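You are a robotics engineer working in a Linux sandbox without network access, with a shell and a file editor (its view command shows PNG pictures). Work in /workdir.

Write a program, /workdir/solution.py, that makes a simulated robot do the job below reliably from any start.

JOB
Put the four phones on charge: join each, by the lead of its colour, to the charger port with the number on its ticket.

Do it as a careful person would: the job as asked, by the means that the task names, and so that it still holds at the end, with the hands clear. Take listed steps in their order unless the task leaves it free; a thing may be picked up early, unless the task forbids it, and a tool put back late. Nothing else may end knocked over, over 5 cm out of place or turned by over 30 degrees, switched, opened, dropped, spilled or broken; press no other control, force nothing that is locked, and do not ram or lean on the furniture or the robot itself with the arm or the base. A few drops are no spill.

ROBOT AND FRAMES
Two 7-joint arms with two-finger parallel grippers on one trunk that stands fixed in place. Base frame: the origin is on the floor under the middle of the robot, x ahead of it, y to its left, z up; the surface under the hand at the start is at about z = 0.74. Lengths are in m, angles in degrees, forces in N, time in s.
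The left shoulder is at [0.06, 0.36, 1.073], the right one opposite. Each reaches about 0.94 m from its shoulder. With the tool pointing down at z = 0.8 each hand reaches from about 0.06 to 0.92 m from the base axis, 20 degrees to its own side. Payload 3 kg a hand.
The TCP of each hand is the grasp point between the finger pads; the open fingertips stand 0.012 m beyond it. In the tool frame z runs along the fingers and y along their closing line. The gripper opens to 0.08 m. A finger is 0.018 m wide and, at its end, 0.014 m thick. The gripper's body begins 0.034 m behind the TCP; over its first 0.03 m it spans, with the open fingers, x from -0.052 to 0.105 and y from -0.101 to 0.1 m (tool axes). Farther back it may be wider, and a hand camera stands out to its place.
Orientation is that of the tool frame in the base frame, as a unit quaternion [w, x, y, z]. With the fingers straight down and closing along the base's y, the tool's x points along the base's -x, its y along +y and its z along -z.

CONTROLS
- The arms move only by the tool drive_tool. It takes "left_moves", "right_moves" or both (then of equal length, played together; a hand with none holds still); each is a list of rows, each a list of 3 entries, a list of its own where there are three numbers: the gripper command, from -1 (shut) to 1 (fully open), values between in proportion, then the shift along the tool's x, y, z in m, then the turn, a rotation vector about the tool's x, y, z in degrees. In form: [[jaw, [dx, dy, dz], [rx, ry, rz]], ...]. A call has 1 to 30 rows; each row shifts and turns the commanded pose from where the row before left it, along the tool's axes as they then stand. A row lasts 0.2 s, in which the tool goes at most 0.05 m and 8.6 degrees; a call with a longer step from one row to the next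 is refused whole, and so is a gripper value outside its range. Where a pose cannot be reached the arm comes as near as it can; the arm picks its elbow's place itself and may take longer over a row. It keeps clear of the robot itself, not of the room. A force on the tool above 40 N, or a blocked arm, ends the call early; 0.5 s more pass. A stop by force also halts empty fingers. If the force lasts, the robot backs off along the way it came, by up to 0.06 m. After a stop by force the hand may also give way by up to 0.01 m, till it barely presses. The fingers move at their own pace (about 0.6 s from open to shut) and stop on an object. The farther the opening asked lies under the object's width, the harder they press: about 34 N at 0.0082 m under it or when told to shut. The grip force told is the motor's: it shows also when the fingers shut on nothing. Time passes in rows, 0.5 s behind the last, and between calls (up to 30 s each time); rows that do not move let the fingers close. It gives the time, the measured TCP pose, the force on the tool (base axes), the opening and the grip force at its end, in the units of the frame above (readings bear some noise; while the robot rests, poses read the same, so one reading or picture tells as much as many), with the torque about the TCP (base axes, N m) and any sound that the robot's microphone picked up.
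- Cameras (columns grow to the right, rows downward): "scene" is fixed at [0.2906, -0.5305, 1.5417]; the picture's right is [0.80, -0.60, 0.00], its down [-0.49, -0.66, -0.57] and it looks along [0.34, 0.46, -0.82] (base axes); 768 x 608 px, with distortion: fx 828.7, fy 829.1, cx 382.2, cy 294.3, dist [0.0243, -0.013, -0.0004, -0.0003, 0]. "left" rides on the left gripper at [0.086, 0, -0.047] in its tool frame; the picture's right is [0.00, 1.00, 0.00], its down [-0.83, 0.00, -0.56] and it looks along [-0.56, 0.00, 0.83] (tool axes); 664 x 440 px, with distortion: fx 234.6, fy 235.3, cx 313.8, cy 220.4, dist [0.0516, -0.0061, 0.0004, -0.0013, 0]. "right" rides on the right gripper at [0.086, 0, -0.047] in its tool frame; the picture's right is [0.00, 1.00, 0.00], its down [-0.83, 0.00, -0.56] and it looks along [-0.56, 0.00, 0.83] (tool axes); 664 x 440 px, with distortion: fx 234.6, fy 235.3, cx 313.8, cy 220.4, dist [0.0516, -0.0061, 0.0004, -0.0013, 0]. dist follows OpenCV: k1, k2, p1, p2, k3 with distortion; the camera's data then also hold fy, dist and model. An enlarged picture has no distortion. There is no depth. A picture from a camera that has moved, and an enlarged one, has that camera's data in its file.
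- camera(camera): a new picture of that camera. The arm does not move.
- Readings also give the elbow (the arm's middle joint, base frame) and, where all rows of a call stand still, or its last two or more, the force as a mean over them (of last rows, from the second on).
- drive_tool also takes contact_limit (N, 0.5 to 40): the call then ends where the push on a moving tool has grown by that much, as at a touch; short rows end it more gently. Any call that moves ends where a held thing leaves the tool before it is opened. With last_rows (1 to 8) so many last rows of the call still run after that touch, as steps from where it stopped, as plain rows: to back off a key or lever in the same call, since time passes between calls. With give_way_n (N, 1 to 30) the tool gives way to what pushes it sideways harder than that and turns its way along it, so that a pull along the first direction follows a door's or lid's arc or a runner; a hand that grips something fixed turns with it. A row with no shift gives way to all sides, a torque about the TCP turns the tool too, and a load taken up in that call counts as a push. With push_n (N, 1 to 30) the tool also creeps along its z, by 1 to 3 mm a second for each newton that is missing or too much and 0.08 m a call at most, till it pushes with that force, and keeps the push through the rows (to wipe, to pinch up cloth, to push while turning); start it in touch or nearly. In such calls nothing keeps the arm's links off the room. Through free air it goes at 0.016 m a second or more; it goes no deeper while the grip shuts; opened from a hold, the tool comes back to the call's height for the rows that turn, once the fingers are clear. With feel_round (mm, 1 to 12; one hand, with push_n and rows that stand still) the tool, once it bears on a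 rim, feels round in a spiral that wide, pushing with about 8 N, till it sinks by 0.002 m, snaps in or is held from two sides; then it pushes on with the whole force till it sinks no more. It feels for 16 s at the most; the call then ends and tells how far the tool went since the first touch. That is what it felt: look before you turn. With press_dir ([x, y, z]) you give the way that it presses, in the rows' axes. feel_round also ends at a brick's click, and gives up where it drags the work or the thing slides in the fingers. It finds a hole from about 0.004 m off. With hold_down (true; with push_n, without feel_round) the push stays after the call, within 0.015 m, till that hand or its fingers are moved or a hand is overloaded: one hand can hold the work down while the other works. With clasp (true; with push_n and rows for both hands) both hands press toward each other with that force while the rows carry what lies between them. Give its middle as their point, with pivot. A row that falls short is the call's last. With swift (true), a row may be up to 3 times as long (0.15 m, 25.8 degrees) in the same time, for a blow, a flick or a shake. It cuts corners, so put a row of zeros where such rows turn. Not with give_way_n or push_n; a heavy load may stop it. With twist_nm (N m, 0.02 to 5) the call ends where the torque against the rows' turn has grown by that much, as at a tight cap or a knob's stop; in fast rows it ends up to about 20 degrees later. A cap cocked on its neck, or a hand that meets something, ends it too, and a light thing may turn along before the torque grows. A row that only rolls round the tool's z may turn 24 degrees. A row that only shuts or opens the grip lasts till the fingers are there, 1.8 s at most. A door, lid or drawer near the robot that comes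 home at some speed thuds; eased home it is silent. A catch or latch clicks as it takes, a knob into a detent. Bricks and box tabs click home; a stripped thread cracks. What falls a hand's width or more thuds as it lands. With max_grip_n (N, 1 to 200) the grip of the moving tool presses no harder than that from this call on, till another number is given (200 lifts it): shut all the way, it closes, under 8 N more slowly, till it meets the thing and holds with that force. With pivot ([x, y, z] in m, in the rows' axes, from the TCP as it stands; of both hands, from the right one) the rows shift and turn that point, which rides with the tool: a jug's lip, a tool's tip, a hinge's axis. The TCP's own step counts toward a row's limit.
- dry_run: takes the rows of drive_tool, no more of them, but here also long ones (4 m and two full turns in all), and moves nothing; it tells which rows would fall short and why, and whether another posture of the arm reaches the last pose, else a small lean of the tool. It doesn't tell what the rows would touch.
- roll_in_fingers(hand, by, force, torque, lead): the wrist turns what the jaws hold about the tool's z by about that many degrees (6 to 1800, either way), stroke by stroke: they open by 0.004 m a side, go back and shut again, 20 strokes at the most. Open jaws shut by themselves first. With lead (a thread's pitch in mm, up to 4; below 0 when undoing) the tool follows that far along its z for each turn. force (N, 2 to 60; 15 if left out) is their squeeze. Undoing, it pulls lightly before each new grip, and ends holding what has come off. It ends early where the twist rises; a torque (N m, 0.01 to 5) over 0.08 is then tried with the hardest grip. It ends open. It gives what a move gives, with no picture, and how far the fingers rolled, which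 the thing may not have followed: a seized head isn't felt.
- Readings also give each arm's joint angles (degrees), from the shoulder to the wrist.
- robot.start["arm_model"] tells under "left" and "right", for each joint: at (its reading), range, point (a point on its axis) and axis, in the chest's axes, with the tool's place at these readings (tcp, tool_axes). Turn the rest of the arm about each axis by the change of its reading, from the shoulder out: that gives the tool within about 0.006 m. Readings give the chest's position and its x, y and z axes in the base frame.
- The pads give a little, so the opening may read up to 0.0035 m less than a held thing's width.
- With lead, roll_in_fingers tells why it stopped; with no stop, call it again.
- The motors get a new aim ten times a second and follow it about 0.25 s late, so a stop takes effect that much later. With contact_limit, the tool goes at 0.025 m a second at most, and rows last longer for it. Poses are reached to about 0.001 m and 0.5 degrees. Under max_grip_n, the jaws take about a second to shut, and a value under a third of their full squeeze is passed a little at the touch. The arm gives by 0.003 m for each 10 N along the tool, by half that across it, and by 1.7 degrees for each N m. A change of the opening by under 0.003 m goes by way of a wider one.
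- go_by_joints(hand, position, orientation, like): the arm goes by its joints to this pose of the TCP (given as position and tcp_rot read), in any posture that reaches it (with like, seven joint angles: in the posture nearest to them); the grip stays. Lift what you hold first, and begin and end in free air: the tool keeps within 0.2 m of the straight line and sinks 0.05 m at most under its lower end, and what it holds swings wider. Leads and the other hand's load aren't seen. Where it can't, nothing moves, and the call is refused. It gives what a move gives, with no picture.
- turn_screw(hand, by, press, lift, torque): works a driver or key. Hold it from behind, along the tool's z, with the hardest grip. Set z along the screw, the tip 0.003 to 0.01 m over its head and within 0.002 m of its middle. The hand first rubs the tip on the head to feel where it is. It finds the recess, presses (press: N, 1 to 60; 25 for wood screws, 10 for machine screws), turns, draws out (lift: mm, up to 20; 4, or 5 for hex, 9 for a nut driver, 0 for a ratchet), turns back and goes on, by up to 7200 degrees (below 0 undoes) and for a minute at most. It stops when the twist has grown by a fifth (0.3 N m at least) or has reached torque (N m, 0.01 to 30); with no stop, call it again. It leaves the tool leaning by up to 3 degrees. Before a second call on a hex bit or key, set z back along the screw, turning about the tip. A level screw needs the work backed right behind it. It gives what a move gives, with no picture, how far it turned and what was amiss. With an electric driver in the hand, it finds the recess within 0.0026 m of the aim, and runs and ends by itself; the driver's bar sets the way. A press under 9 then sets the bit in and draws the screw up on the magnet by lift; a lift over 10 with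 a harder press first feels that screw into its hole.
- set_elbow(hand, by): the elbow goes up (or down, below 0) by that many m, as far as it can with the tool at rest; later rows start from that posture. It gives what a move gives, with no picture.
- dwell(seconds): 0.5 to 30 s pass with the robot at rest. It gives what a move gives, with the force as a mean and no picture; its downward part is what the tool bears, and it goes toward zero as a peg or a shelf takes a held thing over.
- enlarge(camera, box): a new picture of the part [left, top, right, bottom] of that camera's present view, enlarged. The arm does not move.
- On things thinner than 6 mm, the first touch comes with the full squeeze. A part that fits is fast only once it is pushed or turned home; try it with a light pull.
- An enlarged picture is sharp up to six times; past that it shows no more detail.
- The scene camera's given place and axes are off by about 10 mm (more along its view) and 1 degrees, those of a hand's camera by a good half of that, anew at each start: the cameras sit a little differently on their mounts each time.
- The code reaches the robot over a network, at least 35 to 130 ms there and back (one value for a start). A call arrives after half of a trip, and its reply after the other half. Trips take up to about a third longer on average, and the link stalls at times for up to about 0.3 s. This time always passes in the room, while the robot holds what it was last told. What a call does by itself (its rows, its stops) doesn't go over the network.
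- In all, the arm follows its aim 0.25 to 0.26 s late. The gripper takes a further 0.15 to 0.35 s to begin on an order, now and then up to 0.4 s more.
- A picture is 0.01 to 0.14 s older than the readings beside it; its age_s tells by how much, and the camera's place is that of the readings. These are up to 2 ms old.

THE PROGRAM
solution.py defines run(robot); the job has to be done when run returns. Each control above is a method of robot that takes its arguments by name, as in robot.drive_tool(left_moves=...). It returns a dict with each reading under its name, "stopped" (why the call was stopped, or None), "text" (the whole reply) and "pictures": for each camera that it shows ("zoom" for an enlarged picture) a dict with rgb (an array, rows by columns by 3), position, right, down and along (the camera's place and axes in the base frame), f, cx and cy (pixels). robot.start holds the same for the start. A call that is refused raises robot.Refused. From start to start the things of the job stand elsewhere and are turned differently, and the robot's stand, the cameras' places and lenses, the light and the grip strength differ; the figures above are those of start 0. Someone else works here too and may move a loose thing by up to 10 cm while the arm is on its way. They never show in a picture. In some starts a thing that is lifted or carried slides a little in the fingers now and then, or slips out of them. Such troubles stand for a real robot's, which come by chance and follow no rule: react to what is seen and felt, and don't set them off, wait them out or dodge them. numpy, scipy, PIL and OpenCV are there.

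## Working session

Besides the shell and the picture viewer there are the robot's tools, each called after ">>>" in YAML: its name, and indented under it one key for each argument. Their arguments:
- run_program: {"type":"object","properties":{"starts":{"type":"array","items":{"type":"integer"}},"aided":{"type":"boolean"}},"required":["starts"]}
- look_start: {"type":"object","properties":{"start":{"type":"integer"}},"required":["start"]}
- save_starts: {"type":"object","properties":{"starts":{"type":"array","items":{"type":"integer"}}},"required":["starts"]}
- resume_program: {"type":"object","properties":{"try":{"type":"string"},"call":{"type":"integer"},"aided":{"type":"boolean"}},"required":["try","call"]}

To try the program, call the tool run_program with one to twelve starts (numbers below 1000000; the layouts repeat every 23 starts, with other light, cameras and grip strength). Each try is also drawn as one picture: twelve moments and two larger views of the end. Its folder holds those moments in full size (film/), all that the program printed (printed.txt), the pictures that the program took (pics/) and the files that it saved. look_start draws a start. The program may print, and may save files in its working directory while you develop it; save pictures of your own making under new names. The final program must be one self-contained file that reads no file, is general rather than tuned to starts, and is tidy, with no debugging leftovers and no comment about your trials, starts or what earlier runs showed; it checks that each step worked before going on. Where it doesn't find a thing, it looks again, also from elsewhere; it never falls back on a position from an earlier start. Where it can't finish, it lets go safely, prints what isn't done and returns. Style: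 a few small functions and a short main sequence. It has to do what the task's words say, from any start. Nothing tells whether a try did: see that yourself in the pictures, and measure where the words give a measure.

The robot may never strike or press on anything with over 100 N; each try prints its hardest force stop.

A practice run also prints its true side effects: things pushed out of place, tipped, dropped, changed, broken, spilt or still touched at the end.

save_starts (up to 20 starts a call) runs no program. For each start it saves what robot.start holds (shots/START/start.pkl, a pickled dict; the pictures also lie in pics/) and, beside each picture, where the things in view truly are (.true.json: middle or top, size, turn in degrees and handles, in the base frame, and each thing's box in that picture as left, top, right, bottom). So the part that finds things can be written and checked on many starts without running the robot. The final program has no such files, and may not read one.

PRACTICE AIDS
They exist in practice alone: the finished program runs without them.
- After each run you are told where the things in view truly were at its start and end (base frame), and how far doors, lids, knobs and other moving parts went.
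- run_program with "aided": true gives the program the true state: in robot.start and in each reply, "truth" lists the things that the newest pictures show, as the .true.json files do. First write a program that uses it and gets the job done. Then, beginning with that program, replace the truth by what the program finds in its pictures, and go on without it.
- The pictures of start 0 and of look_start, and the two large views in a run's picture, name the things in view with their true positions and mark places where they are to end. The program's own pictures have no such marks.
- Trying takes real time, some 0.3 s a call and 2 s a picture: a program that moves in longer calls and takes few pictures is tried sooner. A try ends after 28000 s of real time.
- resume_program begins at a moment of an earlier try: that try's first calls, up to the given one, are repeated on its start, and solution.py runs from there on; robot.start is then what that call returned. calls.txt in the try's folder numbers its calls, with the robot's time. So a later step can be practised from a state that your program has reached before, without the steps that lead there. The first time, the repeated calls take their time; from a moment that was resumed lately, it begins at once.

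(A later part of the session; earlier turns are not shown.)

```bash
cd /workdir && cat src/e_act.py
```

```text
# ---------------------------------------------------------------- choosing a grasp

@dataclass
class Grasp:
    cost: float
    position: np.ndarray
    angles: tuple
    opening: float  # of the jaws on the way down
    widths: tuple  # the least and the most that they should read when shut
    yaw: float  # the way from the fingers to the plug's tongue
    ahead: float  # how far that way the plug's middle is
    draw: np.ndarray  # shift along the table that frees the plug before it is lifted
    hold: np.ndarray = None  # how the plug will sit in the fingers, if it can go into its port that way


HAND_BODY = np.vstack([box_points((-0.021, 0.021), (-0.101, 0.101), (-0.044, -0.034)),
                       box_points((-0.053, -0.03), (-0.02, 0.02), (-0.06, -0.052)),
                       box_points((0.076, 0.108), (-0.014, 0.014), (-0.06, -0.04))])
LOW, HIGH = 0.0008, 0.0046  # gaps under the fingertips; with the high one they pass over a lead
STIFF = 0.07  # a lead held within this of its plug lifts the plug


def hand_is_clear(hand, rack, position, angles, opening, margin=0.003):
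    """Whether the arm reaches the pose, with hand and fingers clear of the table and the rack."""
    fingers = [box_points((-0.009, 0.009), (-opening / 2 - out, opening / 2 + out), (z, z))
               for out, z in ((0.014, 0.012), (0.017, -0.01), (0.026, -0.03))]
    points = position + np.vstack([HAND_BODY, *fingers]) @ tool_axes(*angles).T
    below = rack.height(points, margin)
    return (hand.spare_reach(position, angles) > 0.012
            and np.all(points[:, 2] - hand.table >= np.where(below > 0, below + 0.002, -0.001)))


def wrist_yaw(hand, position, yaw):
    """That direction as the angle to which the wrist can turn, or None."""
    inward = -hand.side * (yaw - yaw_of(position - hand.shoulder))
    turn = (inward + 105) % 360 - 105
    return yaw - hand.side * (turn - inward) if turn < 190 else None


def area(plan, layer, spot, yaw, xs, ys):
    """Square millimetres of a layer within a rectangle about the spot, and within its mirror image."""
    points = box_points(xs, ys, (0, 0), 0.001)
    points = turned(np.vstack([points, points * [1, -1, 1]]), yaw) + [*spot[:2], plan.origin[2]]
    return np.sum(plan.at(layer, points) > 0.5)


def clutter_at(plan, others, spot, yaw, inner, opening):
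    """Square millimetres of leads under the fingers, and of other leads between them."""
    under = area(plan, plan.clutter, spot, yaw, (-0.01, 0.01), (inner, opening / 2 + 0.015))
    between = area(plan, others, spot, yaw, (-0.01, 0.01), (0, inner))
    unseen = area(plan, ~plan.seen, spot, yaw, (-0.01, 0.01), (inner, opening / 2 + 0.015))
    return max(0, under + between - 3) + unseen / 100


def is_crossed(plan, plug):
    """Whether another lead lies over a plug, or its own lead comes so near that it may."""
    own, half = plan.colours[plug.colour], BODY[plug.kind][1] / 2
    parts = [(plan.others(plug.colour), (-0.011, 0.02), (0, half - 0.001)),
             (own, (-0.011, 0.02), (half + 0.002, half + 0.004)), (own, (0.017, 0.023), (0, half))]
    return sum(area(plan, layer, plug.place, plug.yaw, xs, ys) for layer, xs, ys in parts) > 8


def fingertips_down(hand, spot, angles, opening, gap):
    """The grasp point's place at which the fingertips stand at spot, gap above the table."""
    lowest = np.abs(tool_axes(*angles)[2, :2]) @ [0.009, opening / 2 + 0.014]
    return np.array([*spot[:2], hand.table + gap + lowest]) - 0.012 * tool_axes(*angles)[:, 2]


def seated_pose(hand, rack, name, hold):
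    """The hand's position and angles when the plug, held like that, is in its port."""
    angles = (rack.yaw, hold[2], 0)
    middle = rack.port(*name, hand) - BODY[name[1]][0] / 2 * rack.inward
    return middle - tool_axes(*angles) @ [hold[0], 0, hold[1]], angles


def can_insert(hand, rack, plug, hold):
    pose = seated_pose(hand, rack, plug.name, hold)
    return -5 < hold[2] < 32 and hand_is_clear(hand, rack, *pose, BODY[plug.kind][1], margin=0.0005)


def body_grasps(hand, rack, plug, plan, tolerated):
    """Ways to take a plug by its body, with no more clutter in the fingers' way than is tolerated."""
    width, others, crossed = BODY[plug.kind][2 if plug.on_edge else 1], plan.others(plug.colour), is_crossed(plan, plug)
    for turn, back in product((0, 12, -12, 24, -24, 180, 165, 195), (0.003, 0, 0.006, 0.009)):
        spot, skew = plug.place - back * heading(plug.yaw), abs(np.sin(np.radians(turn)))
        yaw, opening = wrist_yaw(hand, spot, plug.yaw + turn), width + 0.007 + 0.03 * skew
        inner = width / 2 + 0.002 + 0.014 * skew
        clutter = clutter_at(plan, others, spot, plug.yaw + turn, inner, opening)
        bulk = area(plan, plan.bulky, spot, plug.yaw + turn, (-0.01, 0.01), (inner, opening / 2 + 0.015))
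        stances = [(0, LOW, 2 * clutter), (7, LOW, 12 + 2 * clutter), (-7, LOW, 12 + 2 * clutter)] * (int(clutter) <= tolerated)
        stances += [(0, HIGH, 9 + clutter / 30)] * (not crossed and back < 0.005 and int(bulk) <= tolerated)
        for (roll, gap, cost), pitch in product(stances * (yaw is not None), (PITCH, 17, 3)):
            angles = (yaw, pitch, roll)
            position = fingertips_down(hand, spot, angles, opening, gap)
            if hand_is_clear(hand, rack, position, angles, opening):
                x, _, z = (plug.place - position) @ tool_axes(*angles)
                hold = np.array([x, z, pitch])
                fit = abs(turn) < 90 and not plug.on_edge and can_insert(hand, rack, plug, hold)
                cost += 30 * skew + 25 * (not fit) + abs(pitch - PITCH) / 3 + 800 * abs(back - 0.003) + 8 * crossed
                yield Grasp(cost, position, angles, opening, (width - 0.003, width + 0.0008), yaw - 180 * (abs(turn) > 90),
                            back, -0.035 * crossed * heading(plug.yaw), hold if fit else None)


def lead_grasps(hand, rack, colour, plan, path, unseen, tolerated):
    """Ways to take a lead and draw its plug out; path starts that unseen length behind the plug's middle."""
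    others, anchors = plan.others(colour), [rack.port(*name) for name in rack.seated if name[0] == colour]
    for k in range(4, min(len(path) - 2, 60)):
        spot, along, ahead = path[k], yaw_of(path[k - 2] - path[k + 2]), unseen + k * STRIDE
        chord = np.linalg.norm(spot - path[0])
        draw = (spot - path[0]) / chord * (k * STRIDE - chord + min(ahead + 0.02, 0.13))
        taut = any(np.linalg.norm(spot + draw - port) > max(np.linalg.norm(spot - port), SPAN + 0.06 - ahead) for port in anchors)
        clutter = clutter_at(plan, others, spot, along, 0.005, 0.015)
        if int(clutter) > tolerated or rack.local(spot)[0] < (-0.21 if ahead < STIFF else -0.18):
            continue
        for turn, pitch in product((0, 180), (PITCH, 0, 20)):
            angles = (wrist_yaw(hand, spot, along + turn), pitch, 0)
            position = fingertips_down(hand, spot, (along + turn, pitch, 0), 0.015, LOW)
            if angles[0] is not None and hand_is_clear(hand, rack, position, angles, 0.015):
                free = not taut and hand_is_clear(hand, rack, position + draw, angles, 0.015)
                if free or ahead < STIFF:
                    cost = 42 + 150 * ahead + turn / 30 + 2 * clutter + 15 * (not free)
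                    yield Grasp(cost, position, angles, 0.015, (0.001, 0.0056 if ahead > 0.036 else 0.008),
                                angles[0] - turn, ahead, draw * free)
                    break


# ---------------------------------------------------------------- handling plugs

def come_down(hand, position, angles, opening):
    """Lower the fingers to a position, from straight above."""
    hand.jaw = opening / 0.04 - 1
    hand.move(np.array([*position[:2], hand.table + CARRY_HEIGHT]), angles)
    for height, tolerance in ((0.03, 0.002), (0.011, 0.0008)):
        hand.move(position + height * UP, step=0.02)
        hand.settle(position + height * UP, tolerance)
    reply = hand.move(position, step=0.003, contact_limit=5)
    note("down", (hand.position - position) * 1000, hand.force, bool(reply["stopped"]))
    if (reply["stopped"] or hand.force[2] > 3) and hand.position[2] > position[2] + 0.0018:
        raise Trouble("the fingers came down on something")
    if hand.force[2] > 2.5:
        hand.move(hand.position + 0.0003 * hand.force[2] * UP)


def take(hand, rack, grasp):
    """Shut the fingers on a plug or its lead, and draw it free."""
    if grasp is None:
        raise Trouble("the fingers can't get at the plug or its lead")
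    hand.tried.append(grasp.position)
    come_down(hand, grasp.position, grasp.angles, grasp.opening)
    hand.grip(0)
    note("gripped", hand.opening, hand.force)
    if not grasp.widths[0] < hand.opening < grasp.widths[1]:
        hand.move(hand.position + 0.002 * UP)
        hand.grip(max(grasp.opening, hand.opening + 0.004))
        raise Trouble("the fingers shut on something other than expected")
    drawn = hand.position + grasp.draw + 0.006 * UP
    if grasp.draw.any() and hand_is_clear(hand, rack, drawn, grasp.angles, hand.opening):
        hand.move(hand.position + 0.004 * UP)
        hand.move(drawn, step=0.012)


def tip_over(hand, rack, plug, side):
    """Brush a plug that stands on its edge over, from that side; whether there was room to."""
    angles = (wrist_yaw(hand, plug.place, plug.yaw) or plug.yaw + 180, 0, 0)
    start, end = (fingertips_down(hand, plug.place + aside * heading(plug.yaw + 90 * side), angles, 0, 0.0088)
                  for aside in (0.027, -0.004))
    if not (hand_is_clear(hand, rack, start, angles, 0) and hand_is_clear(hand, rack, end, angles, 0)):
        return False
    come_down(hand, start, angles, 0.001)
    hand.move(end, step=0.006)
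    hand.rise(step=0.012)
    return True


def carry(hand, rack, position, angles):
    """Take what is held to a place in front of the rack, going round the rack's ends."""
    held, too_near = hand.opening, rack.local(hand.position)[0] + 0.07
    if too_near > 0.01 and np.linalg.norm(position - hand.position) > 0.1:
        hand.move(hand.position - too_near * rack.inward, step=0.02)
    hand.move(position, angles, step=0.02)
    if hand.opening < max(0.001, held - 0.003):
        raise Trouble("the plug slipped out of the fingers")


def measure_hold(hand, rack, plug, hold):
    """How the plug sits in the fingers, seen against the table in front of its port; None if it doesn't show."""
    angles, port = (rack.yaw, -18, 0), rack.port(*plug.name)
    for aside in (0, 0.025, -0.025):
        place = port - 0.11 * rack.inward + aside * rack.left + 0.035 * UP
        carry(hand, rack, hand.within_reach(place, angles), angles)
        seen = see_hold(hand.look(hand.grip_box), plug, hold)
        if seen is not None:
            return seen
    return None


def push_home(hand, rack, plug, hold, aim):
    """Line the plug up with its port, aim to the left and up from there, and push; whether it snapped in."""
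    home, angles = seated_pose(hand, rack, plug.name, hold)
    ready = home - (TONGUE[plug.kind] + 0.005) * rack.inward + aim[0] * rack.left + aim[1] * UP
    above = ready + 0.035 * UP - 0.003 * rack.inward
    carry(hand, rack, above, angles)
    hand.settle(above, 0.002)
    hand.move(ready, step=0.015)
    hand.settle(ready, 0.0006)
    before = hand.position - home
    reply = hand.move(hand.position + (TONGUE[plug.kind] + 0.014) * rack.inward, step=0.002, contact_limit=18)
    note("push", before * 1000, (hand.position - home) * 1000, "snap" in reply["text"], hand.force)
    if "snap" in reply["text"]:
        return True
    hand.move(ready, step=0.005)
    hand.move(above, step=0.015)
    return False


def let_go(hand):
    hand.grip(min(0.08, hand.opening + 0.007))
    hand.rise(step=0.012)


def insert(hand, rack, plug, hold):
    """Put the held plug into its port; whether that worked. If not, it is still held."""
    for aim in ((0, 0.0007), (0, 0.002), (0, -0.001), (0.0017, 0.0007), (-0.0017, 0.0007)):
        hold = measure_hold(hand, rack, plug, hold)
        if hold is None or not can_insert(hand, rack, plug, hold):
            return False
        if push_home(hand, rack, plug, hold, aim):
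            rack.seated.add(plug.name)
            let_go(hand)
            return True
    return False


def press_again(hand, rack, name):
    """Feel for a plug in its port and press it home; whether it was there."""
    width = BODY[name[1]][1]
    position, angles = seated_pose(hand, rack, name, (-0.004, 0.011, PITCH))
    come_down(hand, position, angles, 0.025 if name[1] == "wide" else 0.04)
    hand.grip(0)
    there = hand.opening > width - 0.003
    if there:
        hand.move(position + 0.012 * rack.inward, step=0.002, contact_limit=18)
    note("pressed", name, there, hand.opening, (hand.position - position) * 1000)
    hand.grip(max(width, hand.opening) + 0.007)
    hand.rise(step=0.012)
    return there


def passes(rack, start, end, other):
    """Whether a plug that goes from start to end takes its lead across the other place."""
    start, end, other = (rack.local(place)[1] for place in (start, end, other))
    return (end - other) * np.sign(start - other) < 0.035


def free_spot(hands, rack, plans, plug, partner, lefts):
    """A bare place, within that stretch along the rack and on a plug's way to its port, that these hands reach."""
    rooms = {plan: cv2.distanceTransform(((plan.clutter < 0.5) & plan.seen).astype(np.uint8), cv2.DIST_L2, 3) * plan.pixel
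             for plan in plans}
    outline = turned(box_points((-0.022, 0.02), (-0.016, 0.016), (0, 0), 0.006), rack.yaw)
    loose = partner.name not in rack.seated

    def cost(spot):
        plan = nearest_plan(plans, spot)
        room = plan.at(rooms[plan], spot + outline).min()
        way = np.linalg.norm(spot - plug.place) + 1.5 * np.linalg.norm(spot - rack.port(*plug.name))
        stretch = max(0.0, np.linalg.norm(spot - partner.place) - SPAN)
        crossings = (int(passes(rack, plug.place, spot, partner.place))
                     + int(loose and passes(rack, partner.place, rack.port(*partner.name), spot)))
        return (-min(room, 0.012) + 0.02 * (room == 0) + 0.015 * way + (0.04 if loose else 0.5) * stretch
                + 0.007 * crossings + 0.03 * abs(rack.local(spot)[0] + 0.12))

    corner = np.array([*rack.middle[:2], hands[0].table + 0.004])
    for spot in sorted(corner + turned(box_points((-0.18, -0.08), sorted(lefts), (0, 0)), rack.yaw), key=cost):
        if all(hand.spare_reach(spot + 0.01 * UP, (rack.yaw, PITCH, 0)) > 0.04 for hand in hands):
            return spot
    raise Trouble("there is no room to lay the plug down")


def lay_down(hand, rack, spot, grasp):
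    """Lay the held plug at spot, turned toward the rack as far as the wrist allows."""
    turn = grasp.angles[0] - grasp.yaw
    for yaw in sorted(rack.yaw + np.arange(-180, 180, 15), key=lambda yaw: abs(yaw - rack.yaw)):
        position = np.array([*(spot - grasp.ahead * heading(yaw))[:2], grasp.position[2] + 0.001])
        angles = (wrist_yaw(hand, position, yaw + turn), grasp.angles[1], 0)
        if angles[0] is not None and hand_is_clear(hand, rack, position, angles, grasp.opening):
            trail = min(0.03, grasp.ahead) * heading(yaw)
            carry(hand, rack, np.array([*(position + trail)[:2], hand.table + CARRY_HEIGHT]), angles)
            return set_down(hand, position)
    raise Trouble("the hand has no room to lay the plug down")


def set_down(hand, position):
    hand.move(position + 0.008 * UP, step=0.015)
    hand.move(position, step=0.002, contact_limit=5)
    let_go(hand)


def come_free(hand, rack):
    """After a trouble: set down whatever the hand holds, in front of the rack, and lift the hand."""
    if hand.jaw == -1 and hand.opening > 0.001:
        depth, left = rack.local(hand.position)
        spot = rack.middle + np.clip(depth, -0.17, -0.11) * rack.inward + left * rack.left
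        position = fingertips_down(hand, spot, hand.angles, hand.opening, 0.003)
        hand.move(np.array([*position[:2], hand.position[2] + 0.005]), step=0.015)
        set_down(hand, position)
    elif hand.jaw == -1:
        let_go(hand)
    hand.rise()
```

```bash
cd /workdir && cat src/z_main.py dev/hook.py dev/exp_head.py mk.sh mkx.sh sm.sh lg.sh
```

```text
# ---------------------------------------------------------------- the job

def reach_at(hand, place, yaw):
    return hand.spare_reach(place + 0.01 * UP, (yaw, PITCH, 0))


def hands_for(hands, rack, plug):
    """The hand that is to pick a plug up, and the one that is to plug it in."""
    to_port = {hand: reach_at(hand, rack.port(*plug.name) - 0.018 * rack.inward, rack.yaw) for hand in hands}
    to_plug = {hand: reach_at(hand, plug.place, plug.yaw) for hand in hands}
    best = max(hands, key=lambda hand: min(to_port[hand], to_plug[hand]))
    if min(to_port[best], to_plug[best]) > 0.018:
        return best, best
    return max(hands, key=to_plug.get), max(hands, key=to_port.get)


def make_room(hands, hand):
    hands[hand is hands[0]].park()


def partner_of(rack, plugs, plug):
    """The plug at the lead's other end; one that doesn't show is taken to lie beside this one."""
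    kind = next(kind for kind in BODY if kind != plug.kind)
    place = rack.port(plug.colour, kind) if (plug.colour, kind) in rack.seated else plug.place
    return plugs.get(kind, Plug(plug.colour, kind, place, rack.yaw))


def plug_order(rack, plugs):
    """A lead's loose plugs, that one first whose move leaves the other one lying free."""
    def key(plug):
        port, partner = rack.port(*plug.name), partner_of(rack, plugs, plug).place
        apart = np.linalg.norm(port - partner)
        return passes(rack, plug.place, port, partner), apart > SPAN, -apart

    return sorted(plugs.values(), key=key)


def way_out(rack, plugs, colour):
    """How far to the left these plugs have to go so that the lead of that colour won't come to lie on them."""
    right, left = sorted(rack.local(rack.port(colour, kind))[1] for kind in BODY)
    lefts = [rack.local(plug.place)[1] for plug in plugs.values()]
    if not lefts:
        return 0.0
    if np.mean(lefts) > (right + left) / 2:
        return max(0.0, left + BERTH - min(lefts))
    return min(0.0, right - BERTH - max(lefts))


def lead_order(rack, plugs):
    """The order of colours in which the fewest plugs are in the way of a lead, or under its path."""
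    now = {colour: np.mean([rack.local(plug.place)[1] for plug in found.values()] or 0.0) for colour, found in plugs.items()}
    goal = {colour: np.mean([rack.local(rack.port(colour, kind))[1] for kind in BODY]) for colour in plugs}

    def cost(first, later):
        crosses = (now[first] - now[later]) * (goal[first] - now[later]) < 0
        return abs(way_out(rack, plugs[later], first)) + 0.3 * crosses

    return min(permutations(plugs), key=lambda order: sum(cost(*pair) for pair in combinations(order, 2)))


def in_the_way(rack, plugs, colour):
    """A plug to be moved aside before that lead is laid, and the stretch along the rack for it; or None."""
    for other, found in plugs.items():
        way = way_out(rack, found, colour)
        if other != colour and len(found) == 2 and way:
            side = np.sign(way)
            inner, outer = sorted(found.values(), key=lambda plug: side * rack.local(plug.place)[1])
            edge = rack.local(inner.place)[1] + way + 0.01 * side
            if side * (rack.local(outer.place)[1] - edge) < 0.04:
                return outer, edge + side * np.array([0.055, 0.085])
            return inner, edge + side * np.array([0.0, 0.03])
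    return None


def choose(hand, grasps):
    """The best grasp; one near to an earlier try counts as worse."""
    for grasp in grasps:
        grasp.cost += 16 * sum(np.linalg.norm(grasp.position - place) < 0.009 for place in hand.tried)
    return min(grasps, key=lambda grasp: grasp.cost, default=None)


def grasp_for(hand, rack, plug, plan, tries):
    """How to take a plug: by its body, or by its lead if that is better; without a plan, by its lead."""
    tolerated = 2 + 4 * max(0, tries - 3)
    grasp = plan and choose(hand, list(body_grasps(hand, rack, plug, plan, tolerated)))
    if grasp and grasp.cost < 46:
        return grasp
    depth, left = rack.local(plug.place - 0.04 * heading(plug.yaw))
    below = rack.middle + np.clip(depth - 0.04, -0.17, -0.09) * rack.inward + left * rack.left
    plan = Plan(look_down(hand, rack, below, 0.19), rack, below + 0.04 * rack.inward, (0.16, 0.22), 0.0008)
    path = trace_lead(plan, plug.colour, plug.place - 0.012 * heading(plug.yaw), plug.yaw + 180)
    SHOWPATH(plan, path)
    other = choose(hand, list(lead_grasps(hand, rack, plug.colour, plan, path, 0.012, tolerated)))
    return min(filter(None, (grasp, other)), key=lambda grasp: grasp.cost, default=None)


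def haul_in(hands, rack, plans, colour, tries):
    """Bring a hidden plug into the open: follow its lead from the other plug, and draw on the last that shows."""
    starts = [rack.port(*name) - 0.04 * rack.inward for name in rack.seated if name[0] == colour]
    if not starts or tries < 2:
        raise Trouble(f"no loose {colour} plug is to be seen")
    path, plan = max(((trace_lead(plan, colour, starts[0], rack.yaw + 180)[::-1], plan) for plan in plans),
                     key=lambda trace: len(trace[0]))
    SHOWPATH(plan, path)
    hand = max(hands, key=lambda hand: reach_at(hand, path[0], rack.yaw))
    grasp = choose(hand, list(lead_grasps(hand, rack, colour, plan, path, STIFF, 2 * tries)))
    note("haul", hand.name, grasp)
    make_room(hands, hand)
    take(hand, rack, grasp)
    let_go(hand)


def advance(hands, rack, plans, plugs, sought, tries, aside=None):
    """Bring a plug a step on: into its port, to where it can be taken better, or to the stretch given as aside."""
    hand, taker = hands_for(hands, rack, sought)
    make_room(hands, hand)
    plug, plan = look_closely(hand, rack, sought)
    if plug is None and tries < 2:
        raise Trouble(f"the {sought.kind} {sought.colour} plug is not where it was")
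    if plug and plug.on_edge and tries % 3 < 2 and tip_over(hand, rack, plug, (-1) ** tries):
        return
    plug, plan = plug or sought, plug and plan
    grasp = grasp_for(hand, rack, plug, plan, tries)
    if grasp: note("grasp", hand.name, plug.name, round(grasp.cost), np.round(grasp.angles), "z", (grasp.position[2] - hand.table) * 1000, "ahead", grasp.ahead * 1000, "draw", np.round(grasp.draw[:2] * 1000), grasp.hold is not None)
    take(hand, rack, grasp)
    if grasp.ahead >= STIFF:
        return let_go(hand)
    hand.rise(step=0.015)
    if aside is None and grasp.hold is not None and insert(hand, rack, plug, grasp.hold):
        return
    takers, lefts = ([hand, taker], (-0.38, 0.38)) if aside is None else ([hand], aside)
    spot = free_spot(takers, rack, plans, plug, partner_of(rack, plugs, plug), lefts)
    note("lay", np.round(np.array(rack.local(spot)) * 1000))
    lay_down(hand, rack, spot, grasp)


def check_seated(hands, rack):
    """Look at each plug in its port, press home those that may not be, and strike off any that is gone."""
    for hand in hands:
        hand.heard_pop = False
    for name in sorted(rack.seated, key=lambda name: rack.port(*name)[1]):
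        hand = max(hands, key=lambda hand: reach_at(hand, rack.port(*name), rack.yaw))
        make_room(hands, hand)
        if not looks_seated(hand, rack, name):
            rack.seated.remove(name)
            if press_again(hand, rack, name):
                rack.seated.add(name)


def retreat(robot, hands, rack):
    """Let go of whatever is held, and take both hands away from the rack."""
    for hand in sorted(hands, key=lambda hand: hand.position[2]):
        for _ in range(2):
            try:
                if rack:
                    come_free(hand, rack)
                hand.park()
                break
            except (Trouble, robot.Refused) as trouble:
                note("TROUBLE in retreat", trouble)
                hand.jaw = min(1.0, (hand.opening + 0.007) / 0.04 - 1)


def connect_leads(robot, hands, rack):
    """Work on the leads until all plugs are in their ports, or nothing helps any more."""
    shifts = [(0, 0), (-0.04, 0.05), (0.03, -0.08), (-0.08, -0.03), (0.02, 0.12)]
    order, colour, tries, cleared = None, None, Counter(), Counter()
    for _ in range(70):
        try:
            if len(rack.seated) == 8 or any(hand.heard_pop for hand in hands):
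                check_seated(hands, rack)
            todo = [colour for colour in HUES if any((colour, kind) not in rack.seated for kind in BODY)]
            if all(tries[colour] >= 16 for colour in todo):
                return
            plans = survey(hands, rack, shifts[max(0, tries[colour] - 2) % len(shifts)])
            plugs = {colour: find_plugs(plans, rack, colour) for colour in todo}
            order = order or lead_order(rack, plugs)
            colour = min(todo, key=lambda colour: (tries[colour] // 8, order.index(colour)))
            obstacle = in_the_way(rack, plugs, colour) if cleared[colour] < 4 else None
            show = obstacle[0].colour if obstacle else colour
            note("== survey", colour, tries[colour], show if obstacle else "", [(p.kind, np.round(np.array(rack.local(p.place)) * 1000), round(p.yaw), round(float(p.misfit), 2)) for p in plugs[show].values()])
            if obstacle:
                cleared[colour] += 1
                advance(hands, rack, plans, plugs[obstacle[0].colour], obstacle[0], 0, obstacle[1])
            elif plugs[colour]:
                count, loose = len(rack.seated), plug_order(rack, plugs[colour])
                advance(hands, rack, plans, plugs[colour], loose[tries[colour] // 6 % len(loose)], tries[colour])
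                tries[colour] = 0 if len(rack.seated) > count else tries[colour] + 1
            else:
                haul_in(hands, rack, plans, colour, tries[colour])
                tries[colour] += 1
        except (Trouble, robot.Refused) as trouble:
            note("TROUBLE", trouble)
            tries[colour] += 1
            retreat(robot, hands, rack)


def find_work(robot, hands):
    """The rack with all that is to be known of it, from other viewpoints if need be; or None."""
    for aside in (0, 0.03, -0.03, 0.015):
        try:
            return study_rack(hands, aside)
        except (Trouble, robot.Refused) as trouble:
            note("TROUBLE", trouble)
            retreat(robot, hands, None)
    return None


def run(robot):
    hands = [Hand(robot, "left"), Hand(robot, "right")]
    rack = find_work(robot, hands)
    if rack is None:
        print("Nothing is plugged in: the phones, the charger or the tickets could not be made out.")
        return
    _STATE["rack"] = dict(rack.__dict__); _STATE["ports"] = [h.ports for h in hands]
    connect_leads(robot, hands, rack)
    retreat(robot, hands, rack)
    note("END", len(rack.seated), set(product(HUES, BODY)) - rack.seated)
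    for colour, kind in sorted(set(product(HUES, BODY)) - rack.seated):
        print(f"Not done: the {kind} {colour} plug is not in its port.")
import pickle as _pk, os as _os, traceback as _tb
np.set_printoptions(suppress=True, precision=4, linewidth=200)
_LOG = [None]; _TR = [None]; _REC = []; _CLOCK = [0, 0]
def _fmt(a):
    if isinstance(a, (float, np.floating)): return f'{a:.4g}'
    if isinstance(a, dict): return '{' + ', '.join(f'{k}: {_fmt(v)}' for k, v in a.items()) + '}'
    return ' '.join(str(a).split())
def note(*a):
    if _LOG[0]: _LOG[0].write(f'[{_CLOCK[1]} {_CLOCK[0]:.0f}s p{len(_REC)}] ' + ' '.join(_fmt(x) for x in a) + '\n')
    else: print(*[_fmt(x) for x in a])
TRUTH = {}
class _Spy:
    def __init__(s, r): s.r = r; s.start = r.start; s.Refused = r.Refused
    def __getattr__(s, n):
        def f(**kw):
            r = getattr(s.r, n)(**kw); _CLOCK[0] = r.get('clock', _CLOCK[0]); _CLOCK[1] += 1
            for t in r.get('truth', []) or []: TRUTH[t['name']] = t
            for k, p in (r.get('pictures') or {}).items():
                h = _HANDS.get(kw.get('camera'))
                _REC.append(dict(pic=dict(p, rgb=cv2.imencode('.png', p['rgb'])[1]), key=k, side=kw.get('camera'), truth=r.get('truth'), call=_CLOCK[1],
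                                 hand=h and {a: getattr(h, a) for a in ('mount', 'grey', 'table', 'position', 'axes', 'opening', 'angles')}))
            if n == 'drive_tool':
                s_ = 'left' if 'left_moves' in kw else 'right'; rows = kw[s_ + '_moves']
                _TR[0].write(f"{_CLOCK[1]} {s_} n{len(rows)} jaw {rows[0][0]:.2f} d {np.round(np.sum([w[1] for w in rows], 0) * 1000, 1)} lim {kw.get('contact_limit')} -> {r[s_ + '_position']} F {r[s_ + '_force']} w {r[s_ + '_grip_width']} J {np.round(r[s_ + '_joint angles']).astype(int)} {(r['stopped'] or '')[:70]}\n")
            if r.get('stopped') and 'as much as was asked' not in r['stopped']: note('STOPPED', r['stopped'])
            heard = [l for l in r.get('text', '').split('\n') if l.startswith('heard') or 'short' in l or 'reach' in l]
            if heard and heard != ['heard: snap']: note('TEXT', heard)
            return r
        return f
_HANDS = {}; _STATE = {}
_hinit = Hand.__init__
def _hi(s, robot, name): _hinit(s, robot, name); _HANDS[name] = s
Hand.__init__ = _hi
_run = run
def run(robot):
    _LOG[0] = open('log.txt', 'w', buffering=1)
    _TR[0] = open('trace.txt', 'w', buffering=1)
    try: _run(_Spy(robot))
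    except Exception: note('CRASH', _tb.format_exc()); raise
    finally: _pk.dump(dict(rec=_REC, state=_STATE), open('rec.pkl', 'wb'))
def TRUTHOF(p):
    t = TRUTH.get(f'{p.kind} {p.colour} plug')
    return t and ('TRUE', (np.array(t['centre']) - p.place) * 1000, (t['yaw'] + 90 - p.yaw + 180) % 360 - 180, t['tilt'], t['foot_top_z'])
def HELDTRUTH(h, p):
    t = TRUTH.get(f'{p.kind} {p.colour} plug')
    return t and ('TRUE', (np.array(t['centre']) - h.position) @ h.axes * 1000, t['tilt'], t['yaw'] + 90)
def SHOW(view, outs):
    im = view.rgb.astype(np.uint8).copy()
    for P in outs: cv2.polylines(im, [(cv2.convexHull(P.astype(np.float32)) * 16).astype(np.int32)], True, (255, 255, 255), 1, 8, 4)
    if _LOG[0]: cv2.imwrite(f'fit_{len(_REC):03d}.jpg', im[:, :, ::-1])
    else: SHOWN.append(im)
SHOWN = []

def SHOWPATH(plan, path):
    pts = grid(plan.origin, [plan.pixel, 0, 0], [0, plan.pixel, 0], plan.seen.shape)
    im = np.clip(plan.view.sample(pts, plan.view.rgb)[0], 0, 255).astype(np.uint8).copy()
    for c, r in plan.pixels(path): cv2.circle(im, (int(round(c)), int(round(r))), 1, (255, 255, 255), -1)
    im = im[::-1, ::-1]
    if _LOG[0]: cv2.imwrite(f'path_{len(_REC):03d}.jpg', im[:, :, ::-1])
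    else: SHOWN.append(im)
def restore(robot, rundir, seated=()):
    R = _pk.load(open(f'/workdir/runs/{rundir}/rec.pkl', 'rb'))
    hands = [Hand(robot, 'left'), Hand(robot, 'right')]
    rack = Rack(**R['state']['rack']); rack.seated = set(seated)
    for h, ports in zip(hands, R['state']['ports']):
        r = [r for r in R['rec'] if r['side'] == h.name][-1]
        h.mount, h.grey, h.table, h.ports = r['hand']['mount'], r['hand']['grey'], r['hand']['table'], ports
        r = [r for r in R['rec'] if r['side'] == h.name and r['key'] != 'zoom'][-1]
        p = dict(r['pic']); p['rgb'] = cv2.imdecode(p['rgb'], 1); v = View(p, h); v.tool_place, v.tool_axes = r['hand']['position'], r['hand']['axes']
        column, row = v.pixels(v.from_tool(np.array([-0.002, 0, 0.009]))).astype(int).tolist()
        h.grip_box = [column - 66, row - 44, column + 66, row + 44]
        h.angles = h.measured_angles(0); h.jaw = min(1, h.opening / 0.04 - 1)
    _STATE['rack'] = dict(rack.__dict__); _STATE['ports'] = [h.ports for h in hands]
    return hands, rack
def TT(name):
    t = TRUTH.get(f'{name[1]} {name[0]} plug'); return t and (t['centre'], t['yaw'] + 90, t['tilt'], t['foot_top_z'])
cat src/*.py dev/hook.py > solution.py; python3 -c "import ast;ast.parse(open('solution.py').read())"
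cat src/*.py dev/hook.py dev/exp_head.py $1 > solution.py; python3 -c "import ast;ast.parse(open('solution.py').read())"
#!/bin/sh
# short story of a run: sm.sh rundir [fromcall] [tocall]
./lg.sh $1 "survey|TROUBLE|TEXT|STOP|push.*False|END|grasp|lay|pressed|haul|CRASH" 170 | awk -F'[[ ]' -v a=${2:-0} -v b=${3:-9999} '$2>=a && $2<=b' | sed -E 's/== survey/==/; s/ z [0-9.]+//; s/ ahead 3 / /; s/draw \[-?\. -?\.\] //; s/\.([] ,])/\1/g; s/narrow/n/g; s/wide/w/g; s/the fingers //; s/grasp (.)[a-z]* /\1 /' | awk '/==/{printf "\n%s", $0; next}{sub(/^\[[0-9]+ p[0-9]+\] /,""); printf " | %s", $0}' | cut -c1-230; echo
#!/bin/sh
# usage: lg.sh rundir pattern width
sed -E 's/array//g; s/np.float(32|64)//g; s/np.(True|False)_/\1/g; s/([0-9]\.[0-9]{3})[0-9]+/\1/g; s/[a-z_]+=//g; s/[()]//g; s/ +/ /g; s/, /,/g; s/ [0-9]+s p/ p/; s/\x27//g; s/\[ /[/g; s/ ,/,/g; s/\b0\././g' $1/log.txt | grep -E "${2:-.}" | grep -v "TEXT .*out of reach.*row 1 row" | uniq -f2 | cut -c1-${3:-160}
```

```bash
cd /workdir && ./lg.sh runs/016_start0 "==|top|over|laid|spare|k |grasp|TROUBLE|TEXT|push" 170
```

```text
[6 p2] == red,narrow [.665,.067,.744],-36.0,90,[.74,.748]
[10 p3] grasp 0,-36.0,10,0,.003
[24 p4] top [.657 .058 1.261] [.684,.092,.862],155.0,15,[.839,.886]
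[24 p4] spare .095
[26 p5] over [.701 -.037 1.260] [.674 -.020 .786] [.653,.027,.86],166.0,10,[.836,.883]
[28 p6] over [.701 -.037 1.260] [.674 -.020 .786] [.658,-.004,.855],167.0,15,[.831,.878]
[30 p7] over [.701 -.037 1.260] [.674 -.020 .786] [.66,-.017,.853],166.0,18,[.83,.877]
[31 p7] k .13 .579
[34 p8] laid [.638,-.018,.744],135.0,90,[.74,.748]
[42 p9] push [-11.844 -.182 .980] [.555 -.282 .280] True [-1.2 .5 .2]
[50 p11] == red,wide [.638,-.018,.744],131.0,90,[.74,.749]
[54 p12] grasp 0,-48.0,10,0,.003
[66 p13] push [-13.514 .399 1.225] [.685 .099 .625] True [-2.9 .4 . ]
[74 p15] == green,narrow [.688,-.13,.744],34.0,90,[.74,.748]
[78 p16] grasp 0,33.0,10,0,.003
[86 p17] top [.655 -.119 1.259] [.646,-.167,.855],219.0,19,[.832,.879]
[86 p17] spare .133
[88 p18] over [.702 -.059 1.258] [.674 -.070 .786] [.666,-.102,.852],227.0,21,[.828,.875]
[90 p19] over [.702 -.059 1.258] [.674 -.070 .786] [.68,-.101,.851],227.0,23,[.827,.874]
[92 p20] over [.702 -.059 1.258] [.674 -.070 .786] [.677,-.095,.851],226.0,22,[.827,.874]
[93 p20] k .13 .577
[96 p21] laid [.655,-.106,.746],206.0,82,[.739,.753]
[104 p22] push [-12.394 -.105 .870] [.605 .194 -.229] True [-1.7 -.3 -1.5]
[112 p24] == green,wide [.683,-.126,.744],76.0,90,[.74,.749]
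[116 p25] grasp 19,74.999,17,-7,.009
[131 p26] push [-14.348 -.321 .602] [.751 .378 -.797] True [.2 .3 -1.6]
[139 p28] == blue,wide [.647,.289,.744],-17.0,90,[.74,.748]
[143 p29] grasp 0,-17.999,10,0,.003
[152 p30] top [.657 .286 1.261] [.644,.249,.871],180.0,10,[.85,.891]
[152 p30] spare .009
[155 p31] over [.688 -.190 1.260] [.674 -.180 .786] [.656,-.087,.87],100.0,23,[.849,.891]
[157 p32] over [.688 -.190 1.260] [.674 -.180 .786] [.658,-.115,.865],109.0,20,[.844,.886]
[159 p33] over [.688 -.190 1.260] [.674 -.180 .786] [.66,-.133,.863],117.0,19,[.842,.884]
[160 p33] k .16 .562
[163 p34] laid [.648,-.139,.751],155.0,70,[.738,.763]
[170 p35] push [-13.975 .533 .526] [.425 -.166 .526] True [-.2 .5 -1. ]
[178 p37] == blue,narrow [.667,-.122,.745],-67.0,84,[.739,.752]
[182 p38] grasp 14,-67.5,17,7,.003
[195 p39] push [-12.182 -.114 1.065] [.717 .285 .565] True [-1.3 .1 -3.1]
[203 p41] == yellow,wide [.672,-.255,.744],160.0,90,[.74,.748]
[207 p42] grasp 0,-20.999,10,0,.003
[215 p43] top [.657 -.248 1.261 ] [.677,-.227,.871],2.0,16,[.85,.892]
[215 p43] spare .055
[217 p44] over [.697 .119 1.258] [.674 .099 .786] [.664,.012,.872],83.0,25,[.851,.893]
[219 p45] over [.697 .119 1.258] [.674 .099 .786] [.667,.049,.864],68.0,22,[.843,.886]
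[221 p46] over [.697 .119 1.258] [.674 .099 .786] [.669,.067,.863],61.0,20,[.842,.884]
[222 p46] k .18 .547
[225 p47] laid [.657,.07,.752],16.0,66,[.737,.766]
[233 p48] push [-14.496 -.111 .965 ] [-.196 .488 .465 ] True [-1. -1.4 .3]
[241 p50] == yellow,narrow [.673,.057,.75],251.0,73,[.738,.761]
[248 p52] grasp 53,-9.251,10,0,.072
```

```bash
cd /workdir && ./lg.sh runs/016_start1 "==|top|over|laid|spare|k |grasp|TROUBLE|TEXT|push" 170; ls runs/016_start0 runs/016_start0/pics | head -90; cat dev/pv.py
```

```text
[6 p2] == red,narrow [.699,-.035,.744],3.0,90,[.74,.748]
[10 p3] grasp 0,1.5,10,0,.003
[18 p4] top [.652 -.052 1.262 ] [.63,-.054,.854],152.0,21,[.83,.877]
[18 p4] spare .071
[20 p5] over [.699 -.087 1.259] [.674 -.069 .785] [.636,-.057,.854],161.0,19,[.83,.878]
[22 p6] over [.699 -.087 1.259] [.674 -.069 .785] [.65,-.066,.852],159.0,19,[.829,.876]
[24 p7] over [.699 -.087 1.259] [.674 -.069 .785] [.656,-.07,.852],158.0,19,[.828,.875]
[25 p7] k .13 .58
[28 p8] laid [.638,-.062,.744],134.0,90,[.74,.749]
[34 p9] push [-12.469 .285 .473] [-.269 -.414 .073] True [-.8 -.1 -.6]
[42 p11] == red,wide [.638,-.062,.744],133.0,90,[.74,.749]
[46 p12] grasp 0,-46.5,10,0,.003
[59 p13] push [-13.440 -.582 .459] [.359 -.282 .759] True [-1. .1 -.7]
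[67 p15] == green,narrow [.653,-.249,.744],-5.0,90,[.74,.749]
[71 p16] grasp 0,-6.0,10,0,.003
[79 p17] top [.658 -.243 1.259] [.672,-.191,.868],187.0,16,[.844,.891]
[79 p17] spare .151
[81 p18] over [.703 -.107 1.259] [.674 -.119 .785] [.655,-.186,.86],235.0,25,[.836,.884]
[83 p19] over [.703 -.107 1.259] [.674 -.119 .785] [.664,-.157,.856],224.0,23,[.833,.88]
[85 p20] over [.703 -.107 1.259] [.674 -.119 .785] [.667,-.145,.855],221.0,21,[.832,.879]
[86 p20] k .13 .577
[89 p21] laid [.656,-.158,.753],198.0,65,[.737,.77]
[95 p22] push [-12.381 .232 .829] [-.581 .332 .729] True [. .5 -.9]
[103 p24] == green,wide [.676,-.176,.744],67.0,90,[.74,.748]
[107 p25] grasp 12,66.000,10,-7,.003
[119 p26] TROUBLE Troublethe plug slipped out of the fingers
[120 p26] STOPPED stopped in row 3 right hand: the held thing left the tool; the commanded pose is now the measured one
[120 p26] TROUBLE in retreat the right arm did not get where it was sent stopped in row 3 right hand: the held thing left the tool; the commanded pose is now the measured
[129 p28] == blue,wide [.672,.157,.744],46.0,90,[.74,.748]
[133 p29] grasp 0,45.0,10,0,.003
[141 p30] top [.656 .145 1.259] [.571,.219,.87],145.0,24,[.849,.891]
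[141 p30] spare -.021
[143 p31] over [.663 -.219 1.259] [.674 -.229 .785] [.633,-.104,.872],100.0,24,[.851,.893]
[145 p32] over [.663 -.219 1.259] [.674 -.229 .785] [.635,-.138,.865],106.0,21,[.844,.886]
[147 p33] over [.663 -.219 1.259] [.674 -.229 .785] [.636,-.157,.863],112.0,19,[.842,.884]
[148 p33] k .16 .563
[151 p34] laid [.63,-.172,.747],143.0,81,[.739,.754]
[158 p35] push [-14.393 -.101 .353] [.306 -.501 .453] True [-.9 1. -1.1]
[166 p37] == blue,narrow [.655,-.155,.745],-77.0,85,[.739,.751]
[170 p38] grasp 11,-76.5,10,0,.003
[185 p39] push [-11.517 -.240 .193] [-.317 .259 .393] True [-1. .1 -.2]
[193 p41] == yellow,wide [.648,-.359,.744],-17.0,90,[.74,.748]
[197 p42] grasp 12,-17.999,10,0,.003
[205 p42] TEXT [heard: pop,thud,thud]
[206 p43] top [.657 -.355 1.259] [.645,-.407,.87],179.0,10,[.849,.89]
[206 p43] spare .081
[208 p44] over [.697 .066 1.26 ] [.674 .050 .785] [.649,-.012,.874],194.0,7,[.853,.894]
[210 p45] over [.697 .066 1.26 ] [.674 .050 .785] [.653,.016,.867],196.0,12,[.846,.888]
[212 p46] over [.697 .066 1.26 ] [.674 .050 .785] [.655,.032,.864],197.0,15,[.844,.885]
[213 p46] k .18 .546
[216 p47] laid [.649,.039,.753],246.0,61,[.737,.769]
[223 p48] push [-14.151 .402 .666] [-.251 .202 .666] True [.4 .2 -.5]
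[231 p50] == yellow,narrow [.653,.031,.749],220.0,92,[.743,.754]
[235 p51] grasp 14,39.0,17,0,.003
[248 p52] push [-11.532 .427 .659] [-.432 -.472 .559] True [-1.2 .5 -.1]
runs/016_start0:
calls.txt
film
film.png
fit_009.jpg
fit_013.jpg
fit_022.jpg
fit_026.jpg
fit_035.jpg
fit_039.jpg
fit_048.jpg
log.txt
path_052.jpg
pics
printed.txt
rec.pkl
solution.py
trace.txt

runs/016_start0/pics:
000_left.json
000_left.png
000_right.json
000_right.png
000_scene.json
000_scene.png
003_right.json
003_right.png
007_left.json
007_left.png
012_left.json
012_left.png
029_scene.json
029_scene.png
031_scene.json
031_scene.png
033_scene.json
033_scene.png
035_scene.json
035_scene.png
040_scene.json
040_scene.png
043_zoom.json
043_zoom.png
055_left.json
055_left.png
059_right.json
059_right.png
064_right.json
064_right.png
075_zoom.json
075_zoom.png
085_right.json
085_right.png
089_left.json
089_left.png
094_right.json
094_right.png
104_scene.json
104_scene.png
106_scene.json
106_scene.png
108_scene.json
108_scene.png
110_scene.json
110_scene.png
115_scene.json
115_scene.png
118_zoom.json
118_zoom.png
129_right.json
129_right.png
133_left.json
133_left.png
137_right.json
137_right.png
148_zoom.json
148_zoom.png
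160_right.json
160_right.png
163_left.json
163_left.png
168_left.json
168_left.png
178_scene.json
178_scene.png
181_scene.json
181_scene.png
183_scene.json
183_scene.png
import sys,pickle,cv2,numpy as np
# usage: pv.py rundir cols scale idx... (1-based picture numbers as in the log)
R=pickle.load(open(sys.argv[1]+'/rec.pkl','rb'))['rec']; cols=int(sys.argv[2]); sc=float(sys.argv[3]); ims=[]
for k in map(int,sys.argv[4:]):
    r=R[k-1]; im=cv2.imdecode(r['pic']['rgb'],1)[::-1,::-1,::-1]
    if r['key']!='zoom': im=im[100:]
    im=cv2.resize(im,(int(664*sc),int(340*sc)) if r['key']!='zoom' else (int(340*sc*1.5),int(340*sc)),interpolation=cv2.INTER_AREA)
    cv2.putText(im,f"{k}{r['side'][0]}",(3,16),0,0.6,(255,255,255),2); ims.append(im)
h,w=int(340*sc),int(664*sc); M=np.zeros(((len(ims)+cols-1)//cols*h,cols*w,3),np.uint8)
for k,i in enumerate(ims): M[k//cols*h:k//cols*h+h,k%cols*w:k%cols*w+i.shape[1]]=i
cv2.imwrite('dev/g.png',M)
```

```bash
cd /workdir && python - <<'E'
import cv2,numpy as np
def t(fs,out,cols,sc):
    ims=[cv2.resize(cv2.imread(f),None,fx=sc,fy=sc,interpolation=cv2.INTER_AREA) for f in fs]
    while len(ims)%cols: ims.append(ims[0]*0)
    cv2.imwrite(out,np.vstack([np.hstack(ims[i:i+cols]) for i in range(0,len(ims),cols)]))
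import glob
fs=sorted(glob.glob('runs/016_start0/pics/*scene.png'))
print(len(fs))
t([fs[i] for i in (4,5,10,15,19,20)],'dev/g2.png',3,0.62)
E
python dev/pv.py runs/016_start0 2 1.0 10 11 23 24 36 37 49 50
```

```text
21
```

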